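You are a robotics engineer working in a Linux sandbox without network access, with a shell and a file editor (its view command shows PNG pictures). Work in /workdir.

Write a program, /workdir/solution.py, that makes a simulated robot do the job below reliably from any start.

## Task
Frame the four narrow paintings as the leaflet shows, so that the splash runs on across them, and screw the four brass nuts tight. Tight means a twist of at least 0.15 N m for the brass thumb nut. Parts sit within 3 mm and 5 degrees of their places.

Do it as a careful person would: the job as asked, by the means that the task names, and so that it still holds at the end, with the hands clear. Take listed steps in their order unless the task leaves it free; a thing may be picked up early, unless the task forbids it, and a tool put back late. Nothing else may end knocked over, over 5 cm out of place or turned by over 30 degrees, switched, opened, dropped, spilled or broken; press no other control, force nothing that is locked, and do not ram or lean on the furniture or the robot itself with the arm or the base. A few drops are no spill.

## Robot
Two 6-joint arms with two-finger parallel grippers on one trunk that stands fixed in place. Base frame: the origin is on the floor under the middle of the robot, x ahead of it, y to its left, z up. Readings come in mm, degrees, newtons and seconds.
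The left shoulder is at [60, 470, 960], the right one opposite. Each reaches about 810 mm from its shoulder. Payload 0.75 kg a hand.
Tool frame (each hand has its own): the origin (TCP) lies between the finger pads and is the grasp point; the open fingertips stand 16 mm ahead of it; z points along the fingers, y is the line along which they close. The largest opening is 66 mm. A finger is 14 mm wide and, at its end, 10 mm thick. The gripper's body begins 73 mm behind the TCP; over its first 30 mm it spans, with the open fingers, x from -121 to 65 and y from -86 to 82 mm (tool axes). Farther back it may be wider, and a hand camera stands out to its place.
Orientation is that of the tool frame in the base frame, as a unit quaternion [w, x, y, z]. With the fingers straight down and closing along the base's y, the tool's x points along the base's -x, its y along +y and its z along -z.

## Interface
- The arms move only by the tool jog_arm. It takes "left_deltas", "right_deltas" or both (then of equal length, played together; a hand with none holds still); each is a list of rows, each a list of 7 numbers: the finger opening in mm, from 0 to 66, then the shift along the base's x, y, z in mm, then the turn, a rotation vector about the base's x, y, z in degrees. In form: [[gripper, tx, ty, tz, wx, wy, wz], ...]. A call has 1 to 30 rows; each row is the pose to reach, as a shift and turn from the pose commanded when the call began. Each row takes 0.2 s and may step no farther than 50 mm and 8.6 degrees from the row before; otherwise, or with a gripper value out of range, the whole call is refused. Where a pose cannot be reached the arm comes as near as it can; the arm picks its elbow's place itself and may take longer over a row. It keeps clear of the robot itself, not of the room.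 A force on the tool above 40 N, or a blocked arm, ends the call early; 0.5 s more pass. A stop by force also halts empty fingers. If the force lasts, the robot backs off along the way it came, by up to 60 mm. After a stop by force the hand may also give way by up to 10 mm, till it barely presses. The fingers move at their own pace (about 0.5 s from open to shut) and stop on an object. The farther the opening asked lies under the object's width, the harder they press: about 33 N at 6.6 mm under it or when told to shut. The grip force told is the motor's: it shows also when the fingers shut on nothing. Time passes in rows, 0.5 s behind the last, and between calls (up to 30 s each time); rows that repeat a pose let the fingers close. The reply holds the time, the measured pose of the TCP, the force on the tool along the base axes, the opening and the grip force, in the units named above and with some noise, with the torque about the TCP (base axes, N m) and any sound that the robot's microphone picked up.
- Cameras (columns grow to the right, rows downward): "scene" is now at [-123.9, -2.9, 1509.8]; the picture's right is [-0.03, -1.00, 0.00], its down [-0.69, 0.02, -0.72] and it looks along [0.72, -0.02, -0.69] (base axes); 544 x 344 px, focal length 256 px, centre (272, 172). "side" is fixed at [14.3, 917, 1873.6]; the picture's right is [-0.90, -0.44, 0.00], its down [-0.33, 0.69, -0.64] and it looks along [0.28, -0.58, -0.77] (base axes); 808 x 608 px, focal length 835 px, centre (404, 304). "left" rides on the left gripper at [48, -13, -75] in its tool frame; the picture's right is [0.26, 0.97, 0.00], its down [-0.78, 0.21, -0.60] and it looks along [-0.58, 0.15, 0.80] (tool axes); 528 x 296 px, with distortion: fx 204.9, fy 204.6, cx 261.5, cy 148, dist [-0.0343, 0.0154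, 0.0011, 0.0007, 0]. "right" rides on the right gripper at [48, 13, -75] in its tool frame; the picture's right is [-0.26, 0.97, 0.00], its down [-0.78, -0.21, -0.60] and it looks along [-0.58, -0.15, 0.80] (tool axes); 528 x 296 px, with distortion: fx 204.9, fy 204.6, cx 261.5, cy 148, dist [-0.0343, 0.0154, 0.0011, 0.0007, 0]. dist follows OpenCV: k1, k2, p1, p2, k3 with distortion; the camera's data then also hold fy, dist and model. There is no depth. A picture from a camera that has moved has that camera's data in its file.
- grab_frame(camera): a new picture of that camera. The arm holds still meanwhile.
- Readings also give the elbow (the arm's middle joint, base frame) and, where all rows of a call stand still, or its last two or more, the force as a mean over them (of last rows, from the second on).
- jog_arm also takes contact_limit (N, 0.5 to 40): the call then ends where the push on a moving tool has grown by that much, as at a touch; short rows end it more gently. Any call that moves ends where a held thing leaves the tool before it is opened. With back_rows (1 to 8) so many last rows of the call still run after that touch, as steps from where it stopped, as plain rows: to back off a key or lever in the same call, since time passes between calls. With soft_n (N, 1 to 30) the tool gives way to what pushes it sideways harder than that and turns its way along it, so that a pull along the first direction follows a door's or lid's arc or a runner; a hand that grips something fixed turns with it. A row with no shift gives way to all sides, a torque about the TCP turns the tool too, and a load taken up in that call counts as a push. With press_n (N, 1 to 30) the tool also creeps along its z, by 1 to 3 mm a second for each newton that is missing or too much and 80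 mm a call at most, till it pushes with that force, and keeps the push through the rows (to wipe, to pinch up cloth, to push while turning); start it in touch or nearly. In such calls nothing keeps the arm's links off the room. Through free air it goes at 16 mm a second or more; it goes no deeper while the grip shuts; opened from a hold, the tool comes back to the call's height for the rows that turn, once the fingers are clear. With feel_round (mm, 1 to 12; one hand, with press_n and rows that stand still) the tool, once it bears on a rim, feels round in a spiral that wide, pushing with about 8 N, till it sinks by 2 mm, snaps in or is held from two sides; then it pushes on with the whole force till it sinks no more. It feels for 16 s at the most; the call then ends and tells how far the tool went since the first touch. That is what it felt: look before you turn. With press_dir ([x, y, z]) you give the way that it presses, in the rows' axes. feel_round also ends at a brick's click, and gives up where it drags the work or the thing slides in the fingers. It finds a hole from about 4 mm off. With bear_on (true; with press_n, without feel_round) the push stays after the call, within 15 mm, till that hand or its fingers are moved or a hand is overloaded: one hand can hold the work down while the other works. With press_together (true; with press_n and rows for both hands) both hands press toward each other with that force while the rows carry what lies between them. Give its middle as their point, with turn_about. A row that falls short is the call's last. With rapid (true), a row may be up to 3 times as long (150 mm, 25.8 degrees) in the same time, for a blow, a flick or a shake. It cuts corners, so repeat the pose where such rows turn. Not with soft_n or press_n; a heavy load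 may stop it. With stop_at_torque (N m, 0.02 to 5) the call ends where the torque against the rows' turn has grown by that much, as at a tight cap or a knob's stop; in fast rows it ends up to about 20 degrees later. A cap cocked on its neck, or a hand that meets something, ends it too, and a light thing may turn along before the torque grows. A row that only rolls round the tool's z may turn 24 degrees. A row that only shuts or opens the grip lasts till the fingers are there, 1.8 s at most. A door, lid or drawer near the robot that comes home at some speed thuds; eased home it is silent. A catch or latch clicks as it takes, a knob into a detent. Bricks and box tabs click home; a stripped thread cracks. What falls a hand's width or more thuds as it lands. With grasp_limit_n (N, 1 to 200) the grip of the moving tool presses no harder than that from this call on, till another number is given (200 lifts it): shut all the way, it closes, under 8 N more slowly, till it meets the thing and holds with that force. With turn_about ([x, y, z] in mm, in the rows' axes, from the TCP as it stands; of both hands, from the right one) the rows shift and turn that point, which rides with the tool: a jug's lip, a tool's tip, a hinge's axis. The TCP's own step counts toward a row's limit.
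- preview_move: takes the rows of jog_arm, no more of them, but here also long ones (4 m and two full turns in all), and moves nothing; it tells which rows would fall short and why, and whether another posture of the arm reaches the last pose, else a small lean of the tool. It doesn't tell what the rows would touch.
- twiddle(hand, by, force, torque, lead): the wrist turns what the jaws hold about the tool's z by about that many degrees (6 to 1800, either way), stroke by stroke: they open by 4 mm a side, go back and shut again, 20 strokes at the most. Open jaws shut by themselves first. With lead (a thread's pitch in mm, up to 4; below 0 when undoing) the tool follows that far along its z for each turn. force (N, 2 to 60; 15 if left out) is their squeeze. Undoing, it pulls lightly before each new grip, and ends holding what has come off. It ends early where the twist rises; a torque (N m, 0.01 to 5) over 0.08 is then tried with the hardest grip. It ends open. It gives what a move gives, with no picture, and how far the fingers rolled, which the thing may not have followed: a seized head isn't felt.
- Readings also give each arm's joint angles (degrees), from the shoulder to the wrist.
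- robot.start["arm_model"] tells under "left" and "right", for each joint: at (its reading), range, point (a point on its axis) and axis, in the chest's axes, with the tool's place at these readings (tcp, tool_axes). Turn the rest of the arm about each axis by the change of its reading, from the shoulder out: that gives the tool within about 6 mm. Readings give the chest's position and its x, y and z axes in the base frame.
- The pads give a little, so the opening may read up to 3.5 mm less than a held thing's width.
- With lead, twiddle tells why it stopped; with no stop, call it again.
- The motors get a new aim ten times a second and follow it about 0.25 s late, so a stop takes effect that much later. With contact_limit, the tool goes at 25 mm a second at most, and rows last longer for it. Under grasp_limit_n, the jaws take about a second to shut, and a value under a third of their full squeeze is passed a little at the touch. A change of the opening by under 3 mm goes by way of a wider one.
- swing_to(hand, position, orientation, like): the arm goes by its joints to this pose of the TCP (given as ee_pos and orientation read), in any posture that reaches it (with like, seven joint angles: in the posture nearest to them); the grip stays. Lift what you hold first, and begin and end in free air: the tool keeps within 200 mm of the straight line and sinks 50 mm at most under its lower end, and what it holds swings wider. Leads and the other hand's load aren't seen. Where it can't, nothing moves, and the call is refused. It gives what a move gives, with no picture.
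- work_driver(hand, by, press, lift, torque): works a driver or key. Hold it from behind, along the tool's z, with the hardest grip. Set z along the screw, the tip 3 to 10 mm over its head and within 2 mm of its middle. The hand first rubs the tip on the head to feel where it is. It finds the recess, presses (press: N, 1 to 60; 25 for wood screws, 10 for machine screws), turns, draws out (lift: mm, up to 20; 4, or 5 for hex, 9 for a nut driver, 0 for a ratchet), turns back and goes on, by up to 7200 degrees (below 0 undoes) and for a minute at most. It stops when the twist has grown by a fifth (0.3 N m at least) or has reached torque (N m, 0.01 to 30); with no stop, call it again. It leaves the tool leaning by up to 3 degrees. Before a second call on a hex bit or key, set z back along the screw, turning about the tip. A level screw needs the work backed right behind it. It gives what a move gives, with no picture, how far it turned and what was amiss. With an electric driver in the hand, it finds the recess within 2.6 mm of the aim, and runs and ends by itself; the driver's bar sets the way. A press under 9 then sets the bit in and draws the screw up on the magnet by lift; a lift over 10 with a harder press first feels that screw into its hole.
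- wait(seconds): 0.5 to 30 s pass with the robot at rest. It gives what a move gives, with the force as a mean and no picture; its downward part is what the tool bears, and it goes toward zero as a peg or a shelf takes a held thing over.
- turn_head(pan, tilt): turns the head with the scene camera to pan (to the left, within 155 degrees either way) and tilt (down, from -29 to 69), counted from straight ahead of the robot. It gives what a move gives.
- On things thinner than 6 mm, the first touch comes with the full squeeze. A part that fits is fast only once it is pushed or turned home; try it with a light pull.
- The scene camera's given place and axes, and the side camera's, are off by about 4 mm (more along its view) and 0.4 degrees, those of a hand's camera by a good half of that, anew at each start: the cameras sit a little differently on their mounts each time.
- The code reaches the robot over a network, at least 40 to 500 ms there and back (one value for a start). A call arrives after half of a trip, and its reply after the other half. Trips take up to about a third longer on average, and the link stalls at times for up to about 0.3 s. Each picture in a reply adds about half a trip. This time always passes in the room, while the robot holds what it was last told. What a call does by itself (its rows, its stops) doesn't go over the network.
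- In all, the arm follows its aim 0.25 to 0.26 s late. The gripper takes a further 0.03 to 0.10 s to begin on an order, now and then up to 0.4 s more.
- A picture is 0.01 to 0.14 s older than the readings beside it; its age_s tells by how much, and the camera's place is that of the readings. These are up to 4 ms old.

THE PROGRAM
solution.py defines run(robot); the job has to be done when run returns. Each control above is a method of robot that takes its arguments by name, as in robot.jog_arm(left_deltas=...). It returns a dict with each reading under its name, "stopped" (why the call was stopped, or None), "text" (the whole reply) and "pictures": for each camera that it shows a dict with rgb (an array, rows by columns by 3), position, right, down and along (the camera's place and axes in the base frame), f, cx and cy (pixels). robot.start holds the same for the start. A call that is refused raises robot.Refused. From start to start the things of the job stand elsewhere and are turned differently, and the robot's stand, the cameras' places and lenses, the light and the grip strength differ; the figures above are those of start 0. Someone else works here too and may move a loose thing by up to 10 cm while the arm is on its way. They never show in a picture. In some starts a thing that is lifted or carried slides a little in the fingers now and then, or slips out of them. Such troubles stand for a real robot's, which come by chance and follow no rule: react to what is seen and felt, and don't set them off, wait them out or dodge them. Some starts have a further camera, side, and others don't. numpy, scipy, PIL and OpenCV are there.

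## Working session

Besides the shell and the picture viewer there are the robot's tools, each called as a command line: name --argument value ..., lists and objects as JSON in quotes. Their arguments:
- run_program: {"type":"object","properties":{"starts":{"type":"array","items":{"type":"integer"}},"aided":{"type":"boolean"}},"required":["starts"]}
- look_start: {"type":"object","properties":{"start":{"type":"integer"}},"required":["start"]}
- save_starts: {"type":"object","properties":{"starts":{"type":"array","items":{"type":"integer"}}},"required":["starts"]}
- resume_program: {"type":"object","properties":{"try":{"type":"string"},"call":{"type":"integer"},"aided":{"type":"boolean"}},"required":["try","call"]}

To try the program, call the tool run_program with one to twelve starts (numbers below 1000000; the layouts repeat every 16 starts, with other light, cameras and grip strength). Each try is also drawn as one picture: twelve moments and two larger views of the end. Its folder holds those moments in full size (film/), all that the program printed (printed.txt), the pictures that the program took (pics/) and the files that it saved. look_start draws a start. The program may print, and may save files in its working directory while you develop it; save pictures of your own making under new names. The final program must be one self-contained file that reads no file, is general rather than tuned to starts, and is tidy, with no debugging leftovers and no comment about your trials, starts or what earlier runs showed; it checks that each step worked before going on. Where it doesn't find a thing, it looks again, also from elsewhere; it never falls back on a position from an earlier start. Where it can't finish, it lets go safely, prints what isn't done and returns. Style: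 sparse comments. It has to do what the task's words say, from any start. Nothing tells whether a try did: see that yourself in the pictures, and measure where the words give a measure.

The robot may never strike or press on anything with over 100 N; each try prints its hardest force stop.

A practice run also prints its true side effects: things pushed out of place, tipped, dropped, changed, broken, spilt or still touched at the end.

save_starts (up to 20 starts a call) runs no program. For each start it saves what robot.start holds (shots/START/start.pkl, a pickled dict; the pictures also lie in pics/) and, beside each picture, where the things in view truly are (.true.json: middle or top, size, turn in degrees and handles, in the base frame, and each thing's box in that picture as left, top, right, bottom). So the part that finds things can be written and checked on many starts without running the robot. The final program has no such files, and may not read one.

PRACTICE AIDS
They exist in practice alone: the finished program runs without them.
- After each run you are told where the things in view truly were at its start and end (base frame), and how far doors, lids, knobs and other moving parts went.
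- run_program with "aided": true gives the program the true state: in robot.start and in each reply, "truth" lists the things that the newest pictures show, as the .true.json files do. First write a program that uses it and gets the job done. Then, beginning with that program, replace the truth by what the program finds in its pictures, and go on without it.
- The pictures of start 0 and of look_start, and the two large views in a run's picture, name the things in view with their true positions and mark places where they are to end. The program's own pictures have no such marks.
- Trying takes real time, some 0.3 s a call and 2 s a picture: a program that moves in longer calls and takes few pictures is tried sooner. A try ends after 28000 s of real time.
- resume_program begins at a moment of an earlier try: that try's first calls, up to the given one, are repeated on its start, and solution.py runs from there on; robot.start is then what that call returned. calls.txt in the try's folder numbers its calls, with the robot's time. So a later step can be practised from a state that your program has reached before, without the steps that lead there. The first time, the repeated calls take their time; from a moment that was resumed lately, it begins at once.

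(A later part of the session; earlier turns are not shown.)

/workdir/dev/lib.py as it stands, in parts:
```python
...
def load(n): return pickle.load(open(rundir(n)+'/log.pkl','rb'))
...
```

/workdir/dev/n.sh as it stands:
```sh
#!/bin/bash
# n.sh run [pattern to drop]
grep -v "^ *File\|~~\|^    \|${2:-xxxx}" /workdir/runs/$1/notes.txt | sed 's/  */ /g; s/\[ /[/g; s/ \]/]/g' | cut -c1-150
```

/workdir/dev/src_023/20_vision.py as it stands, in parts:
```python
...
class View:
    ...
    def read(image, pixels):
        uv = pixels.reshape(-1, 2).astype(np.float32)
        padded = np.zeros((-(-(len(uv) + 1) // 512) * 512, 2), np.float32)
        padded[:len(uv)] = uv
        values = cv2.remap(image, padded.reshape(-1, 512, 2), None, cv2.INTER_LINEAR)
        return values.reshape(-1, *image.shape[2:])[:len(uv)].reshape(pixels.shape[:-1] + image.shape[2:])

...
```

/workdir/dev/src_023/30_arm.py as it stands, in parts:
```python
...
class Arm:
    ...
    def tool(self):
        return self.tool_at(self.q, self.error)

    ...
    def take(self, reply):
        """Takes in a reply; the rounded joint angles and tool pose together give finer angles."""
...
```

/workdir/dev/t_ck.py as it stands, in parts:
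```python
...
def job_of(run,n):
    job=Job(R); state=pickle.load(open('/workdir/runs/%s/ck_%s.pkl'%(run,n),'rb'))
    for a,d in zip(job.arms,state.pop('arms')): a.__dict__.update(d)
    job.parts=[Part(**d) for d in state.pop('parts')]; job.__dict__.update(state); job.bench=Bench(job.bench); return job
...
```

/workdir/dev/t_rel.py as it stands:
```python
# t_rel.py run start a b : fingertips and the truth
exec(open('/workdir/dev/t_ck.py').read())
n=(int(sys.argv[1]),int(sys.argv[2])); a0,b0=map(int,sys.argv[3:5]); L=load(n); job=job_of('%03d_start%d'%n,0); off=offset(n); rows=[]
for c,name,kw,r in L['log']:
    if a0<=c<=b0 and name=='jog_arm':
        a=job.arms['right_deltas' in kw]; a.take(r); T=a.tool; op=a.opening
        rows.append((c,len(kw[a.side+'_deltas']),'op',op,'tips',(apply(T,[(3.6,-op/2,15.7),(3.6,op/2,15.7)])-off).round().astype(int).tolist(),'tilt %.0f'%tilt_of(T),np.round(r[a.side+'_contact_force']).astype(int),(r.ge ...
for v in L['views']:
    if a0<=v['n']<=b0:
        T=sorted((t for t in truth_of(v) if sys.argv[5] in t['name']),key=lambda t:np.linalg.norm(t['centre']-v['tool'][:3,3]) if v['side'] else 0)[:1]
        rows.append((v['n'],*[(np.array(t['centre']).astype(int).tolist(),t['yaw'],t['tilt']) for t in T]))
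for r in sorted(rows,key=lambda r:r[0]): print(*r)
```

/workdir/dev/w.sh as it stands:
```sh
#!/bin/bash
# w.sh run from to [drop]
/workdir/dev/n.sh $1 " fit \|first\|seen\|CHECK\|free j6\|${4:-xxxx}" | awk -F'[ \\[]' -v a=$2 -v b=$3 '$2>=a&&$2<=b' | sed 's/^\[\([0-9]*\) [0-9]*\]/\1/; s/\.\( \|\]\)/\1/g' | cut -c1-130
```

View /workdir/pics/m.png

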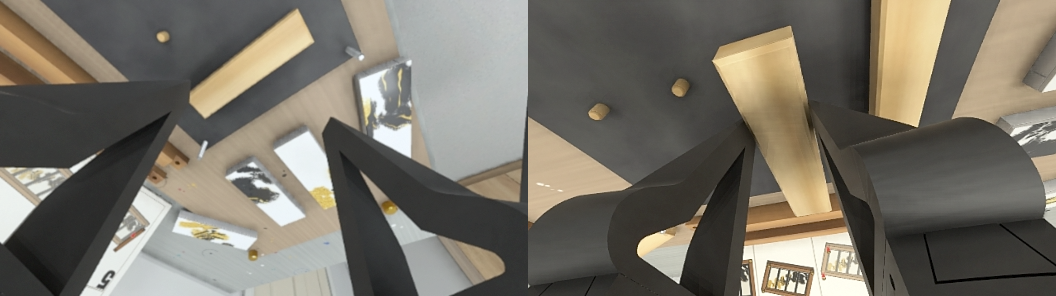

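```bash
cd /workdir; python - <<'E'
exec(open('dev/t_ck.py').read())
for s,c in ((57,89),(64,440)):
    L=load((23,s)); job=job_of('023_start%d'%s,0); a=job.arms[1]
    for n,name,kw,r in L['log']:
        if n==c-1: a.take(r); print(a.q.round(),a.tool[:3,3].round())
        if n==c: t=r['text']; print(s,[l for l in t.split('\n') if 'reach' in l or 'short' in l]); print(np.array(kw['right_deltas'])[::3,1:].round())
E
echo 64; dev/w.sh 023_start64 322 364 "rival\|face\|=>"; python dev/t_rel.py 23 64 346 348 long; echo 67; dev/w.sh 023_start67 250 333 "rival\|face\|=>" | tr '\n' '|' | sed 's/|[0-9]* \([dw]\)|[0-9]* >/|\1/g' | cut -c1-1500
```

```text
[ 59.  39.  90.  -1.  28. 113.] [331.  -4. 784.]
57 ["right hand out of reach, approached as far as the arm can: row 15 (row 15: the arm would meet the robot's body; short by 24.0 mm and 0.0 degrees)"]
[[   1.    4.   47.    1.   -1.    0.]
 [ -12.  -66.   41.  -15.   10.   36.]
 [ -29. -152.   54.  -44.    8.   81.]
 [ -41. -221.   49.  -72.   -9.  109.]
 [ -46. -256.   46.  -86.  -25.  120.]
 [ -45. -254.   13.  -87.  -26.  121.]]
[  2.  10. 140.  -1.  32.  -4.] [ 310. -460.  785.]
64 ["right hand out of reach, approached as far as the arm can: row 8 (row 8: the arm would meet the robot's body; short by 15.0 mm and 0.0 degrees)"]
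[[   7.   -2.   33.   -0.   -2.   -0.]
 [ -56.   -2.   55.   -1.   -2.   -0.]
 [-122.   -3.   71.   -1.   -4.   -0.]
 [-148.   -4.   78.   -1.   -5.   -1.]]
64
322 put [0.7 -0 -0.5 -0.6 -0.2 -0.1] m0.96
322 TRIAL long rail 1
328 grip 19.6 [-0.7 -1.3 -1.7]
328 forced long rail right>(504,-450,747,0) p20 o113 r-15 c15 at [603 46 745]
337 try long rail [503 -459 740]
339 plan fallen long rail right>(304,-459,740,0) p0 o10 r0 c41 at [505 -468 739]
341 plan fallen long rail right>(304,-459,740,0) p0 o10 r0 c40 at [505 -467 739]
345 grip 23.0 [-0.1 0.3 0.1]
348 STOP jog_arm stopped in row 3 (right hand): the force on the tool passed its limit at 41 N (the readings are from after the st
348 TROUBLE the right arm stopped in row 3 (right hand): the force on the tool passed its limit at 41 N (the readings are from aft
354 plan fallen long rail right>(304,-459,740,0) p0 o10 r0 c40 at [504 -467 739]
356 plan fallen long rail right>(304,-459,740,0) p0 o10 r0 c40 at [520 -469 739]
360 grip 23.1 [0.7 -0.6 -0.2]
363 STOP jog_arm stopped in row 4 (right hand): the force on the tool passed its limit at 40 N (the readings are from after the st
363 TROUBLE the right arm stopped in row 4 (right hand): the force on the tool passed its limit at 40 N (the readings are from aft
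346 12 op 23.0 tips [[313, -472, 782], [313, -449, 782]] tilt 3 [21  0  0] 
347 ([326, -461, 787], -180.0, 90)
348 4 op 23.5 tips [[301, -481, 768], [301, -457, 767]] tilt 8 [-2  0 -3] stopped in row 3 (right hand): the force
67
250 > -1.8 0.8 15.8 1.2 14.8 m0.91|d -0.4 -0.3 4.7 -0.3 5.0 m0.95|d -0.1 -0.6 -0.3 -0.5 -0.1 m0.96|262 put [-0.2 0.8 -0.1 -0 -0 -0.3] m1.00|262 plan painting left p0 o37 r0 c1 at [501 224 746]|264 plan painting left p0 o37 r0 c1 at [499 221 746]|268 grip 49.3 [-0.1 -0.1 0.4]|272 > 0.1 1.6 13.0 2.4 14.9 m0.95|d 0.0 -0.8 5.5 -0.2 5.8 m0.94|d 0.8 -0.1 0.1 -0.2 -0.3 m0.93|281 put [-0 0.5 -0.2 -0 0 -0.1] m1.00|281 plan long rail right p10 o114 r0 c2 at [563 -54 746]|284 plan long rail right p10 o114 r0 c2 at [562 -54 746]|288 grip 19.3 [-0.4 -0.4 1.2]|292 > -0.9 1.2 37.1 1.7 46.1 m1.00|d -0.2 -3.5 33.6 -0.4 14.5 m0.98|w 0.6 -0.8 33.0 0.2 1.6 m0.99|w 0.6 -0.5 32.1 -0.3 1.1 m0.98|w 3.8 -0.2 30.9 -1.5 -0.9 m0.90|w 0.4 -0.3 32.2 0.3 1.0 m0.98|w 0.6 -0.3 32.3 0.6 1.5 m0.94|w 0.8 -0.9 32.5 0.5 1.3 m0.96|314 TROUBLE a long rail does not go in|315 STOP jog_arm stopped in row 9 (right hand): the force on the tool passed its limit at 46 N (the readings are from after the st|315 TROUBLE in withdraw the right arm stopped in row 9 (right hand): the force on the tool passed its limit at 46 N (the readings |316 STOP jog_arm stopped in row 5 (right hand): the force on the tool passed its limit at 52 N (the readings are from after the st|316 TROUBLE in withdraw the right arm stopped in row 5 (right hand): the force on the tool passed its limit at 52 N (the readings |317 STOP jog_arm stopped in row 5 (right hand): the force on the tool passed its limit at 48 N (the readings are from after the st|31
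```

```bash
cd /workdir; wc -l dev/src/*.py
```

```text
  103 dev/src/00_geometry.py
  161 dev/src/10_shapes.py
  269 dev/src/20_vision.py
   57 dev/src/25_splash.py
  210 dev/src/30_arm.py
   75 dev/src/40_calibrate.py
  119 dev/src/45_bench.py
  204 dev/src/50_plan.py
  603 dev/src/60_job.py
   14 dev/src/70_run.py
 1815 total
```

```bash
cd /workdir; cat dev/src/00_geometry.py dev/src/10_shapes.py
```

```text
"""Frames four paintings: blocks, paintings, long rails, short rails, thumb nuts.

Lengths are in mm and angles in degrees. A pose is a 4 x 4 matrix. A part's frame has its origin
in the middle of its underside and x along its length.
"""
import collections
import copy
import functools
import itertools
from dataclasses import dataclass

import cv2
import numpy as np
from scipy.optimize import least_squares, linprog
from scipy.spatial import ConvexHull
from scipy.spatial.transform import Rotation


class Trouble(Exception):
    """A step that did not work."""


class FrameMoved(Trouble):
    """The board does not show where it was last seen."""


# ---------------------------------------------------------------- geometry

def pose(shift=(0, 0, 0), turn=(0, 0, 0)):
    T = np.eye(4)
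    T[:3, :3] = cv2.Rodrigues(np.radians(np.asarray(turn, float)))[0]
    T[:3, 3] = shift
    return T


def flat(x, y, z, yaw=0):
    return pose((x, y, z), (0, 0, yaw))


def inv(T):
    out = np.eye(4)
    out[:3, :3] = T[:3, :3].T
    out[:3, 3] = -T[:3, 3] @ T[:3, :3]
    return out


def apply(T, points):
    return np.asarray(points, float) @ T[:3, :3].T + T[:3, 3]


def moved(T, shift):
    return pose(shift) @ T


def raised(T, height):
    return moved(T, (0, 0, height))


def turned(T, turn):
    """T turned about its own origin, by a rotation vector in the outer axes."""
    out = pose(turn=turn) @ T
    out[:3, 3] = T[:3, 3]
    return out


def rotvec(R):
    return Rotation.from_matrix(R[:3, :3]).as_rotvec(degrees=True)


def gap(A, B):
    """Shift and turn from A to B, in A's axes."""
    D = inv(A) @ B
    return np.r_[D[:3, 3], rotvec(D)]


def yaw_of(T):
    return np.degrees(np.arctan2(T[1, 0], T[0, 0]))


def tilt_of(T):
    return np.degrees(np.arccos(min(abs(T[2, 2]), 1)))


def levelled(T):
    return flat(*T[:3, 3], yaw_of(T))


def unit(v):
    return v / (np.linalg.norm(v, axis=-1, keepdims=True) + 1e-12)


def ramp(value, zero, one):
    return np.clip((value - zero) / (one - zero), 0, 1)


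def grid(*axes):
    return np.stack(np.meshgrid(*axes, indexing='ij'), -1).reshape(-1, len(axes)).astype(float)


def span(half, step):
    return np.linspace(-half, half, 2 * int(np.ceil(half / step)) + 1)


# ---------------------------------------------------------------- the parts

def cuboid(length, width, low, high, x=0, chamfer=0):
    levels = [(0, low), (0, high - chamfer), (chamfer, high)] if chamfer else [(0, low), (0, high)]
    return np.array([(x + a * (length / 2 - c), b * (width / 2 - c), z)
                     for c, z in levels for a in (-1, 1) for b in (-1, 1)], float)


def lathe(profile, x=0, y=0, sides=16):
    angles = np.arange(sides) * 2 * np.pi / sides
    return np.array([(x + r * np.cos(a), y + r * np.sin(a), z) for r, z in profile for a in angles])


def edge_samples(corners, step=4):
    """Rows of point, tangent, the two faces' normals and the length that the point stands for."""
    hull = ConvexHull(corners)
    normals, rows = hull.equations[:, :3], []
    for i, triangle in enumerate(hull.simplices):
        for k, j in enumerate(hull.neighbors[i]):
            if j > i and normals[i] @ normals[j] < 0.9999:
                a, b = corners[np.delete(triangle, k)]
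                length = np.linalg.norm(b - a)
                count = int(np.ceil(length / step))
                rows += [np.r_[a + (n + 0.5) / count * (b - a), (b - a) / length,
                               normals[i], normals[j], length / count] for n in range(count)]
    return np.array(rows)


FACES = ('canvas', 'light', 'bore')  # sought at the edge of the top face, not at the outline


class Shape:
    """Convex pieces, each with the colour that its outline is sought in (or None)."""

    def __init__(self, *pieces, upright=np.eye(4)):
        self.upright = upright
        self.pieces, self.colours = zip(*pieces)
        self.corners = np.vstack(self.pieces)
        self.boxes = np.array([(corners.min(0), corners.max(0)) for corners, _ in pieces])
        self.length, self.width, self.height = self.boxes[:, 1].max(0) - self.boxes[:, 0].min(0)
        self.edges = []
        for k, (corners, colour) in enumerate(pieces):
            rows = edge_samples(corners)
            if colour in FACES:
                self.edges.append(rows[rows[:, 2] > corners[:, 2].max() - 0.1] * np.r_[np.ones(12), 1 + 2 * (colour == 'bore')])
            else:
                self.edges.append(rows[distance_to(np.delete(self.boxes, k, 0), rows[:, :3]) > 0.1])

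    def outline(self, eye):
        """For each piece the edge samples that bound it as seen from the eye."""
        for k, (rows, colour) in enumerate(zip(self.edges, self.colours)):
            ray = eye - rows[:, :3]
            facing = [(ray * rows[:, n:n + 3]).sum(1) > 0 for n in (6, 9)]
            if colour in FACES:
                yield k, rows
            elif colour:
                yield k, rows[facing[0] != facing[1]]

    def hides(self, points, eye, but=None):
        """Which of the points have a piece between them and the eye."""
        boxes = self.boxes if but is None else np.delete(self.boxes, but, 0)
        ray = unit(eye - points)[:, None, None] + 1e-9
        t = (boxes + [[-0.7], [0.7]] - points[:, None, None]) / ray
        enter, leave = t.min(2).max(2), t.max(2).min(2)
        return ((enter < leave) & (leave > 2.5)).any(1)


def distance_to(boxes, points):
    if not len(boxes):
        return np.full(len(points), np.inf)
    out = np.maximum(boxes[:, 0] - points[:, None], points[:, None] - boxes[:, 1])
    return (np.linalg.norm(np.maximum(out, 0), axis=2) + np.minimum(out.max(2), 0)).min(1)


@functools.cache
def rail(length, lap_low, bores=True):
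    ends = (10 - length / 2, length / 2 - 10)
    return Shape((cuboid(length - 40, 20, 0, 24), 'rail'),
                 *[(cuboid(20, 20, lap_low, lap_low + 12, x), 'rail') for x in ends],
                 *[(lathe([(3.5, lap_low + 11), (3.5, lap_low + 12)], x, sides=20), 'bore') for x in ends if bores])


def tipped(shape, turn):
    """The shape as it lies after a quarter turn."""
    corners = apply(pose(turn=turn), shape.corners)
    T = pose(-np.r_[(corners.min(0) + corners.max(0))[:2] / 2, corners[:, 2].min()], turn)
    pieces = [(apply(T, piece), colour) for piece, colour in zip(shape.pieces, shape.colours) if colour != 'bore']
    return Shape(*pieces, upright=T @ shape.upright)


PLATE = 6
ROWS = (97.5, 32.5, -32.5, -97.5)
STUDS = [(x, y) for x in (97, -97) for y in (144.5, -144.5)]
BOARD = Shape((cuboid(214, 309, 0, PLATE), 'dark'),
              *[(lathe([(4, PLATE), (4, 15.5), (2.5, 17)], x, y, 12), 'pale') for x in (-40, 40) for y in ROWS],
              *[(lathe([(3, PLATE), (3, 38), (2.2, 39)], x, y, 12), 'steel') for x, y in STUDS])
SHAPES = {
    'board': BOARD,
    'block': Shape((cuboid(129, 29, 0, 15, chamfer=1.5), 'pine')),
    'painting': Shape((cuboid(150, 50, 0, 16), 'canvas')),
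    'long rail': rail(309, 0),
    'short rail': rail(214, 12),
    'nut': Shape((lathe([(10.5, 0), (10.5, 14), (8.5, 16)], sides=24), 'brass')),
}
for name in ('block', 'long rail', 'short rail', 'nut'):
    turn = (0, 90, 0) if name == 'nut' else (90, 0, 0)
    SHAPES['fallen ' + name] = tipped(SHAPES[name], turn)
    SHAPES['upturned ' + name] = tipped(SHAPES['fallen ' + name], turn)
HOLES = {'block': (-40, 40), 'nut': (0,)}  # where the underside has blind holes
ROUND = ('nut', 'upturned nut')
PAINTING_SEAT, RAIL_TOP = 9, PLATE + 24
# Kind, seat on the board and panel, in the leaflet's order.
STEPS = ([('block', flat(0, y, PLATE), None) for y in ROWS]
         + [('painting', flat(0, ROWS[k], PAINTING_SEAT), k) for k in (3, 2, 1, 0)]
         + [('long rail', flat(x, 0, PLATE, 90), None) for x in (-97, 97)]
         + [('short rail', flat(0, y, PLATE), None) for y in (144.5, -144.5)]
         + [('nut', flat(x, y, RAIL_TOP), None) for x, y in STUDS])
MAT_TOP, TABLE_TOP = 746, 740


@dataclass(eq=False)
class Part:
    kind: str
    pose: np.ndarray
    state: str = 'loose'
    panel: int = None
    turns: float = 0

    @property
    def name(self):
        return self.kind.removeprefix('fallen ').removeprefix('upturned ')

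    @property
    def shape(self):
        return SHAPES[self.kind]

    @property
    def on_board(self):
        """The shape with the edges that show against the backboard."""
        if 'rail' in self.kind:
            return rail(self.shape.length, self.shape.boxes[1, 0, 2], bores=False)
        return light_outline(self.panel) if self.kind == 'painting' else self.shape


def plan_distance(kind, T, points):
    """How far the points are outside a part's ground plan."""
    half = np.array([SHAPES[kind].length, SHAPES[kind].width]) / 2
    return distance_to(np.array([[-half, half]]), apply(inv(T), points)[:, :2])


@functools.cache
def plan_points(kind):
    points = grid(span(SHAPES[kind].length / 2, 6), span(SHAPES[kind].width / 2, 6), [0])
    return points[np.linalg.norm(points, axis=1) < 12] if kind in ROUND else points


def apart(kind, T, other, U):
    """The room between two parts in plan; below zero where they overlap."""
    return plan_distance(other, U, apply(T, plan_points(kind))).min()
```

```bash
cd /workdir; cat dev/src/50_plan.py
```

```text
# ---------------------------------------------------------------- planning

@dataclass
class Hold:
    """How a part may be held."""
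    depth: float  # how deep the fingertips go
    offsets: tuple  # where along the part, the best place first
    spares: tuple  # places that only serve to set it down elsewhere
    roll: float  # by how much the fingers may be rolled against it
    turns: tuple  # turns of the part that leave it the same


HOLDS = {
    'block': Hold(11, (27, 0, -15), (50,), 12, (0, 180)),
    'painting': Hold(12, (37, 15, -10), (58,), 10, (0,)),
    'long rail': Hold(12, (114,), (80, 45, 10), 15, (0, 180)),
    'short rail': Hold(12, (68,), (40, 10), 15, (0, 180)),
    'nut': Hold(13, (0,), (), 12, range(0, 360, 15)),
    'fallen block': Hold(14, (0, 27), (), 10, (0,)),
    'fallen long rail': Hold(15, (10, 45, 80, 114), (), 10, (0,)),
    'fallen short rail': Hold(15, (10, 40, 68), (), 10, (0,)),
    'fallen nut': Hold(17, (0,), (), 24, (0,)),
    'upturned block': Hold(11, (0, 27), (), 12, (0, 180)),
    'upturned long rail': Hold(12, (10, 45, 80, 114), (), 15, (0, 180)),
    'upturned short rail': Hold(12, (10, 40, 68), (), 15, (0, 180)),
    'upturned nut': Hold(13, (0,), (), 12, range(0, 360, 15)),
}
# How a part is tilted to let it tip over, and the cost of that.
TIPS = {'nut': [((0, -70, 0), 0), ((0, -58, 0), 12)], **dict.fromkeys(('block', 'long rail', 'short rail'), [((-47, 0, 0), 0)])}
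PITCHES = (0, 10, 20, 28, 35, 42, -10, -20, -28)


@functools.cache
def grasps(kind):
    """Poses of the tool in the part's frame, their costs, and which of them are spare ones."""
    hold, rows = HOLDS[kind], []
    for yaw, offset, pitch in itertools.product((0, 180)[:1 + (len(hold.turns) == 1)], hold.offsets + hold.spares, PITCHES):
        tip = SHAPES[kind].height - hold.depth + 5 * abs(np.sin(np.radians(pitch)))
        middle = 0 if kind == 'nut' and not pitch else 3.6
        tool = flat(0, 0, tip, yaw) @ DOWN @ pose((offset, 0, 0), (0, -pitch, 0)) @ pose((-middle, 0, -15.7))
        rows.append((tool, abs(offset - hold.offsets[0]) / 30, offset in hold.spares))
    return tuple(map(np.array, zip(*rows)))


def rolled(kind, roll):
    """The pose in which a part ends, in its own frame, when rolled fingers shut on it."""
    if kind == 'fallen nut':
        middle, rise = SHAPES[kind].height / 2, 0
    else:
        middle = SHAPES[kind].height - HOLDS[kind].depth / 2
        rise = SHAPES[kind].width / 2 * abs(np.sin(np.radians(roll)))
    return pose((0, 0, middle + rise), (roll, 0, 0)) @ pose((0, 0, -middle))


def hand_points(opening):
    """Points on the fingers and on the gripper's body, in the tool's frame."""
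    fingers = [(3.6 + a * (5 + 0.23 * d), side * (opening / 2 + b * max(8, 1 + 0.41 * d)), 15.7 - d)
               for d in (0, 8, 18, 30, 45, 60) for a in (-1, 1) for b in (0, 1) for side in (-1, 1)]
    body = [(x, side * np.interp(x, (-121, -35, 35, 65, 75), (25, 86, 86, 25, 0)), -73)
            for x in (-121, -78, -35, 0, 35, 50, 65, 75) for side in (-1, 1)]
    return np.array(fingers + body)


@dataclass
class Move:
    """One part to be carried: the grasp, and the part's poses as it is taken and as it is left."""
    part: Part
    arm: Arm
    grasp: np.ndarray
    turn: float
    roll: float
    goal: np.ndarray
    cost: float
    final: bool = False
    origin: tuple = None

    @property
    def shove(self):
        """How the opened fingers go to push a tilted part over."""
        return 32 * unit(self.goal[:3, 2] * (1, 1, 0)) * (tilt_of(self.goal) > 40 and self.part.name != 'nut')

    @property
    def taking(self):
        """The tool's pose on the part where that lies now."""
        return self.part.pose @ flat(0, 0, 0, self.turn) @ rolled(self.part.kind, self.roll) @ self.grasp


def lookout(arm, part, tool):
    """A pose, turned like the tool's, with the hand's camera above the part's near end."""
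    T = flat(*part.pose[:3, 3], yaw_of(tool @ DOWN)) @ DOWN
    T = T @ pose((max(part.shape.length / 2 - 15, 25), 0, -part.shape.height))
    leans = (leaning(arm, T, lean) @ pose((0, 0, -105)) for lean in range(0, 31, 5))
    return arm.within_reach(min(leans, key=lambda T: max(arm.stretch(T), REACH - 5)))


class Planner:
    """Finds the way of one part to its seat: directly, or by a place where it is taken anew."""

    def __init__(self, arms, bench, board, part, solids, whim):
        self.arms, self.bench, self.board, self.part, self.kind = arms, bench, board, part, part.kind
        self.solids = solids
        self.whims = whim * np.random.default_rng(whim).random(len(grasps(self.kind)[0]))

    def room(self, tools, opening):
        """The least distance of the hand from anything else, for each of the tool poses."""
        points = np.einsum('nij,pj->npi', tools[:, :3, :3], hand_points(opening)) + tools[:, None, :3, 3]
        points = points.reshape(-1, 3)
        room = np.minimum(points[:, 2] - self.bench.height(points) + 3, self.bench.from_leaflet(points) - 15)
        margin = np.tile(15 * (hand_points(opening)[:, 2] < -70), len(tools))
        for shape, T in self.solids:
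            near = np.linalg.norm(points - T[:3, 3], axis=1) < np.hypot(shape.length, shape.width) / 2 + 50
            room[near] = np.minimum(room[near], distance_to(shape.boxes, apply(inv(T), points[near])) - margin[near])
        return room.reshape(len(tools), -1).min(1)

    def efforts(self, arm, T, taking):
        """For each grasp the least cost of having the part at T, and the turn and roll for that."""
        hold = HOLDS[self.kind]
        rolls = hold.roll * np.array([0, 0.5, -0.5, 1, -1] if taking else [0])
        ways = np.array(list(itertools.product(hold.turns if tilt_of(T) < 40 else (0,), rolls)))
        poses = np.array([T @ flat(0, 0, 0, turn) @ rolled(self.kind, roll) @ grasps(self.kind)[0] for turn, roll in ways])
        pitch, roll = (np.degrees(np.arcsin(np.clip(-poses[..., 2, n], -1, 1))) for n in (0, 1))
        costs = ((1.5 if self.kind == 'nut' else 0.5) * ((pitch / 20) ** 2 + (pitch / 35) ** 8) + abs(roll) / 10
                 + abs(ways[:, 1:]) / 4 + 6 * ramp(arm.stretch(poses), 555, REACH) ** 2 + (arm.joints(poses)[..., 5] / 170) ** 2)
        able = arm.reaches(poses) & (arm.stretch(poses) < REACH - 2) & (pitch > -31) & (pitch < 46) & (poses[..., 2, 2] < 0)
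        costs[~able] = np.inf
        if able.any():
            room = self.room(poses[able], SHAPES[self.kind].width + 4)
            costs[able] += np.where(room > 0.5, 2 * ramp(room, 8 if taking else 6, 0), np.inf)
        return costs.min(0), ways[costs.argmin(0)]

    def carry(self, arm, start, goal, final):
        """The cheapest move from the start's efforts to the goal, or None."""
        tools, costs, spare = grasps(self.kind)
        (taking, ways), (leaving, turns) = start, self.efforts(arm, goal, False)
        costs = np.where(spare & final, np.inf, costs + self.whims + taking + leaving)
        best = costs.argmin()
        if np.isfinite(costs[best]):
            return Move(self.part, arm, tools[best], *ways[best], goal @ flat(0, 0, 0, turns[best, 0]), costs[best], final)

    def direct(self, start, seat):
        moves = [self.carry(arm, self.efforts(arm, start, True), seat, True) for arm in self.arms]
        return min(filter(None, moves), key=lambda move: move.cost, default=None)

    def resting(self, T):
        """T at the height at which the part would lie firmly there, or None."""
        plan = plan_points(self.kind)
        points = apply(T, plan)
        ground, inside = self.bench.height(points), self.bench.inside_mat(points)
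        near, under = np.where(inside > -5, MAT_TOP, ground) * 1.0, np.where(inside > 4, ground, TABLE_TOP) * 1.0
        for shape, X in self.solids:
            for box in shape.boxes:
                outside = distance_to(box[None, :, :2], apply(inv(X), points)[:, :2])
                near[outside < 8] = np.maximum(near[outside < 8], X[2, 3] + box[1, 2])
                under[outside < -2] = np.maximum(under[outside < -2], X[2, 3] + box[1, 2])
        bearing = plan[under > near.max() - 1.5, :2] / (SHAPES[self.kind].length, SHAPES[self.kind].width)
        if all((bearing * corner > 0.2).all(1).any() for corner in itertools.product((-1, 1), repeat=2)):
            return flat(*T[:2, 3], near.max(), yaw_of(T))

    def stages(self):
        """Places on the board that both arms reach, the nearest first."""
        yaws = {'nut': [0], 'painting': [0, 90, 180, 270]}.get(self.kind, [0, 90])
        places = [self.board @ flat(x, y, 0, yaw) for x, y, yaw in grid(span(75, 15), span(130, 6.5), yaws)]
        return sorted(places, key=lambda T: max(np.linalg.norm((T[:3, 3] - arm.shoulder)[:2]) for arm in self.arms))

    def by_stage(self, seat, places):
        starts = [(arm, self.efforts(arm, self.part.pose, True)) for arm in self.arms]
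        starts = [(arm, start) for arm, start in starts if np.isfinite(start[0]).any()]
        found = []
        for T in itertools.islice(filter(lambda T: T is not None, map(self.resting, places)), 40 * bool(starts)):
            moves = [move for arm, start in starts if (move := self.carry(arm, start, T, False))]
            onward = moves and self.direct(T, seat)
            if onward:
                found.append(min(moves, key=lambda move: move.cost))
                found[-1].cost += onward.cost + 8
            if len(found) == 6:
                break
        return min(found, key=lambda move: move.cost, default=None)

    def is_free(self, T):
        """Whether the part has flat ground at T, with room to tip over."""
        points = apply(T, plan_points(self.kind))
        inside = self.bench.inside_mat(points)
        return ((inside.min() > 30 or inside.max() < -30) and self.bench.from_leaflet(points).min() > 40
                and all(distance_to(shape.boxes, apply(inv(X), points)).min() > 35 for shape, X in self.solids))

    def tipping(self):
        """The move that tips a fallen or upturned part onto its next side, or at least brings it near."""
        middle, moves = pose((0, 0, SHAPES[self.kind].height / 2)), []
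        places = self.bench.ground(self.bench.mat + [[40, -130], [-40, 130]], 25)
        for arm in self.arms:
            start = self.efforts(arm, self.part.pose, True)
            handy = sorted(places, key=lambda place: np.linalg.norm(place[:2] - (400, 330 * arm.sign)))[:150]
            free = filter(self.is_free, (flat(*place, yaw) for place in handy for yaw in range(0, 360, 30)))
            for T in itertools.islice(free, 30 * np.isfinite(start[0]).any()):
                for turn, cost in (*TIPS[self.part.name], ((0, 0, 0), 40)):
                    goal = T @ middle @ pose(turn=turn) @ inv(middle)
                    goal = raised(goal, T[2, 3] - apply(goal, SHAPES[self.kind].corners)[:, 2].min())
                    move = self.carry(arm, start, goal, False)
                    if move and self.room(moved(move.goal @ move.grasp, move.shove)[None], 30)[0] > 0:
                        move.cost += cost
                        moves.append(move)
        return min(moves, key=lambda move: move.cost, default=None)
```

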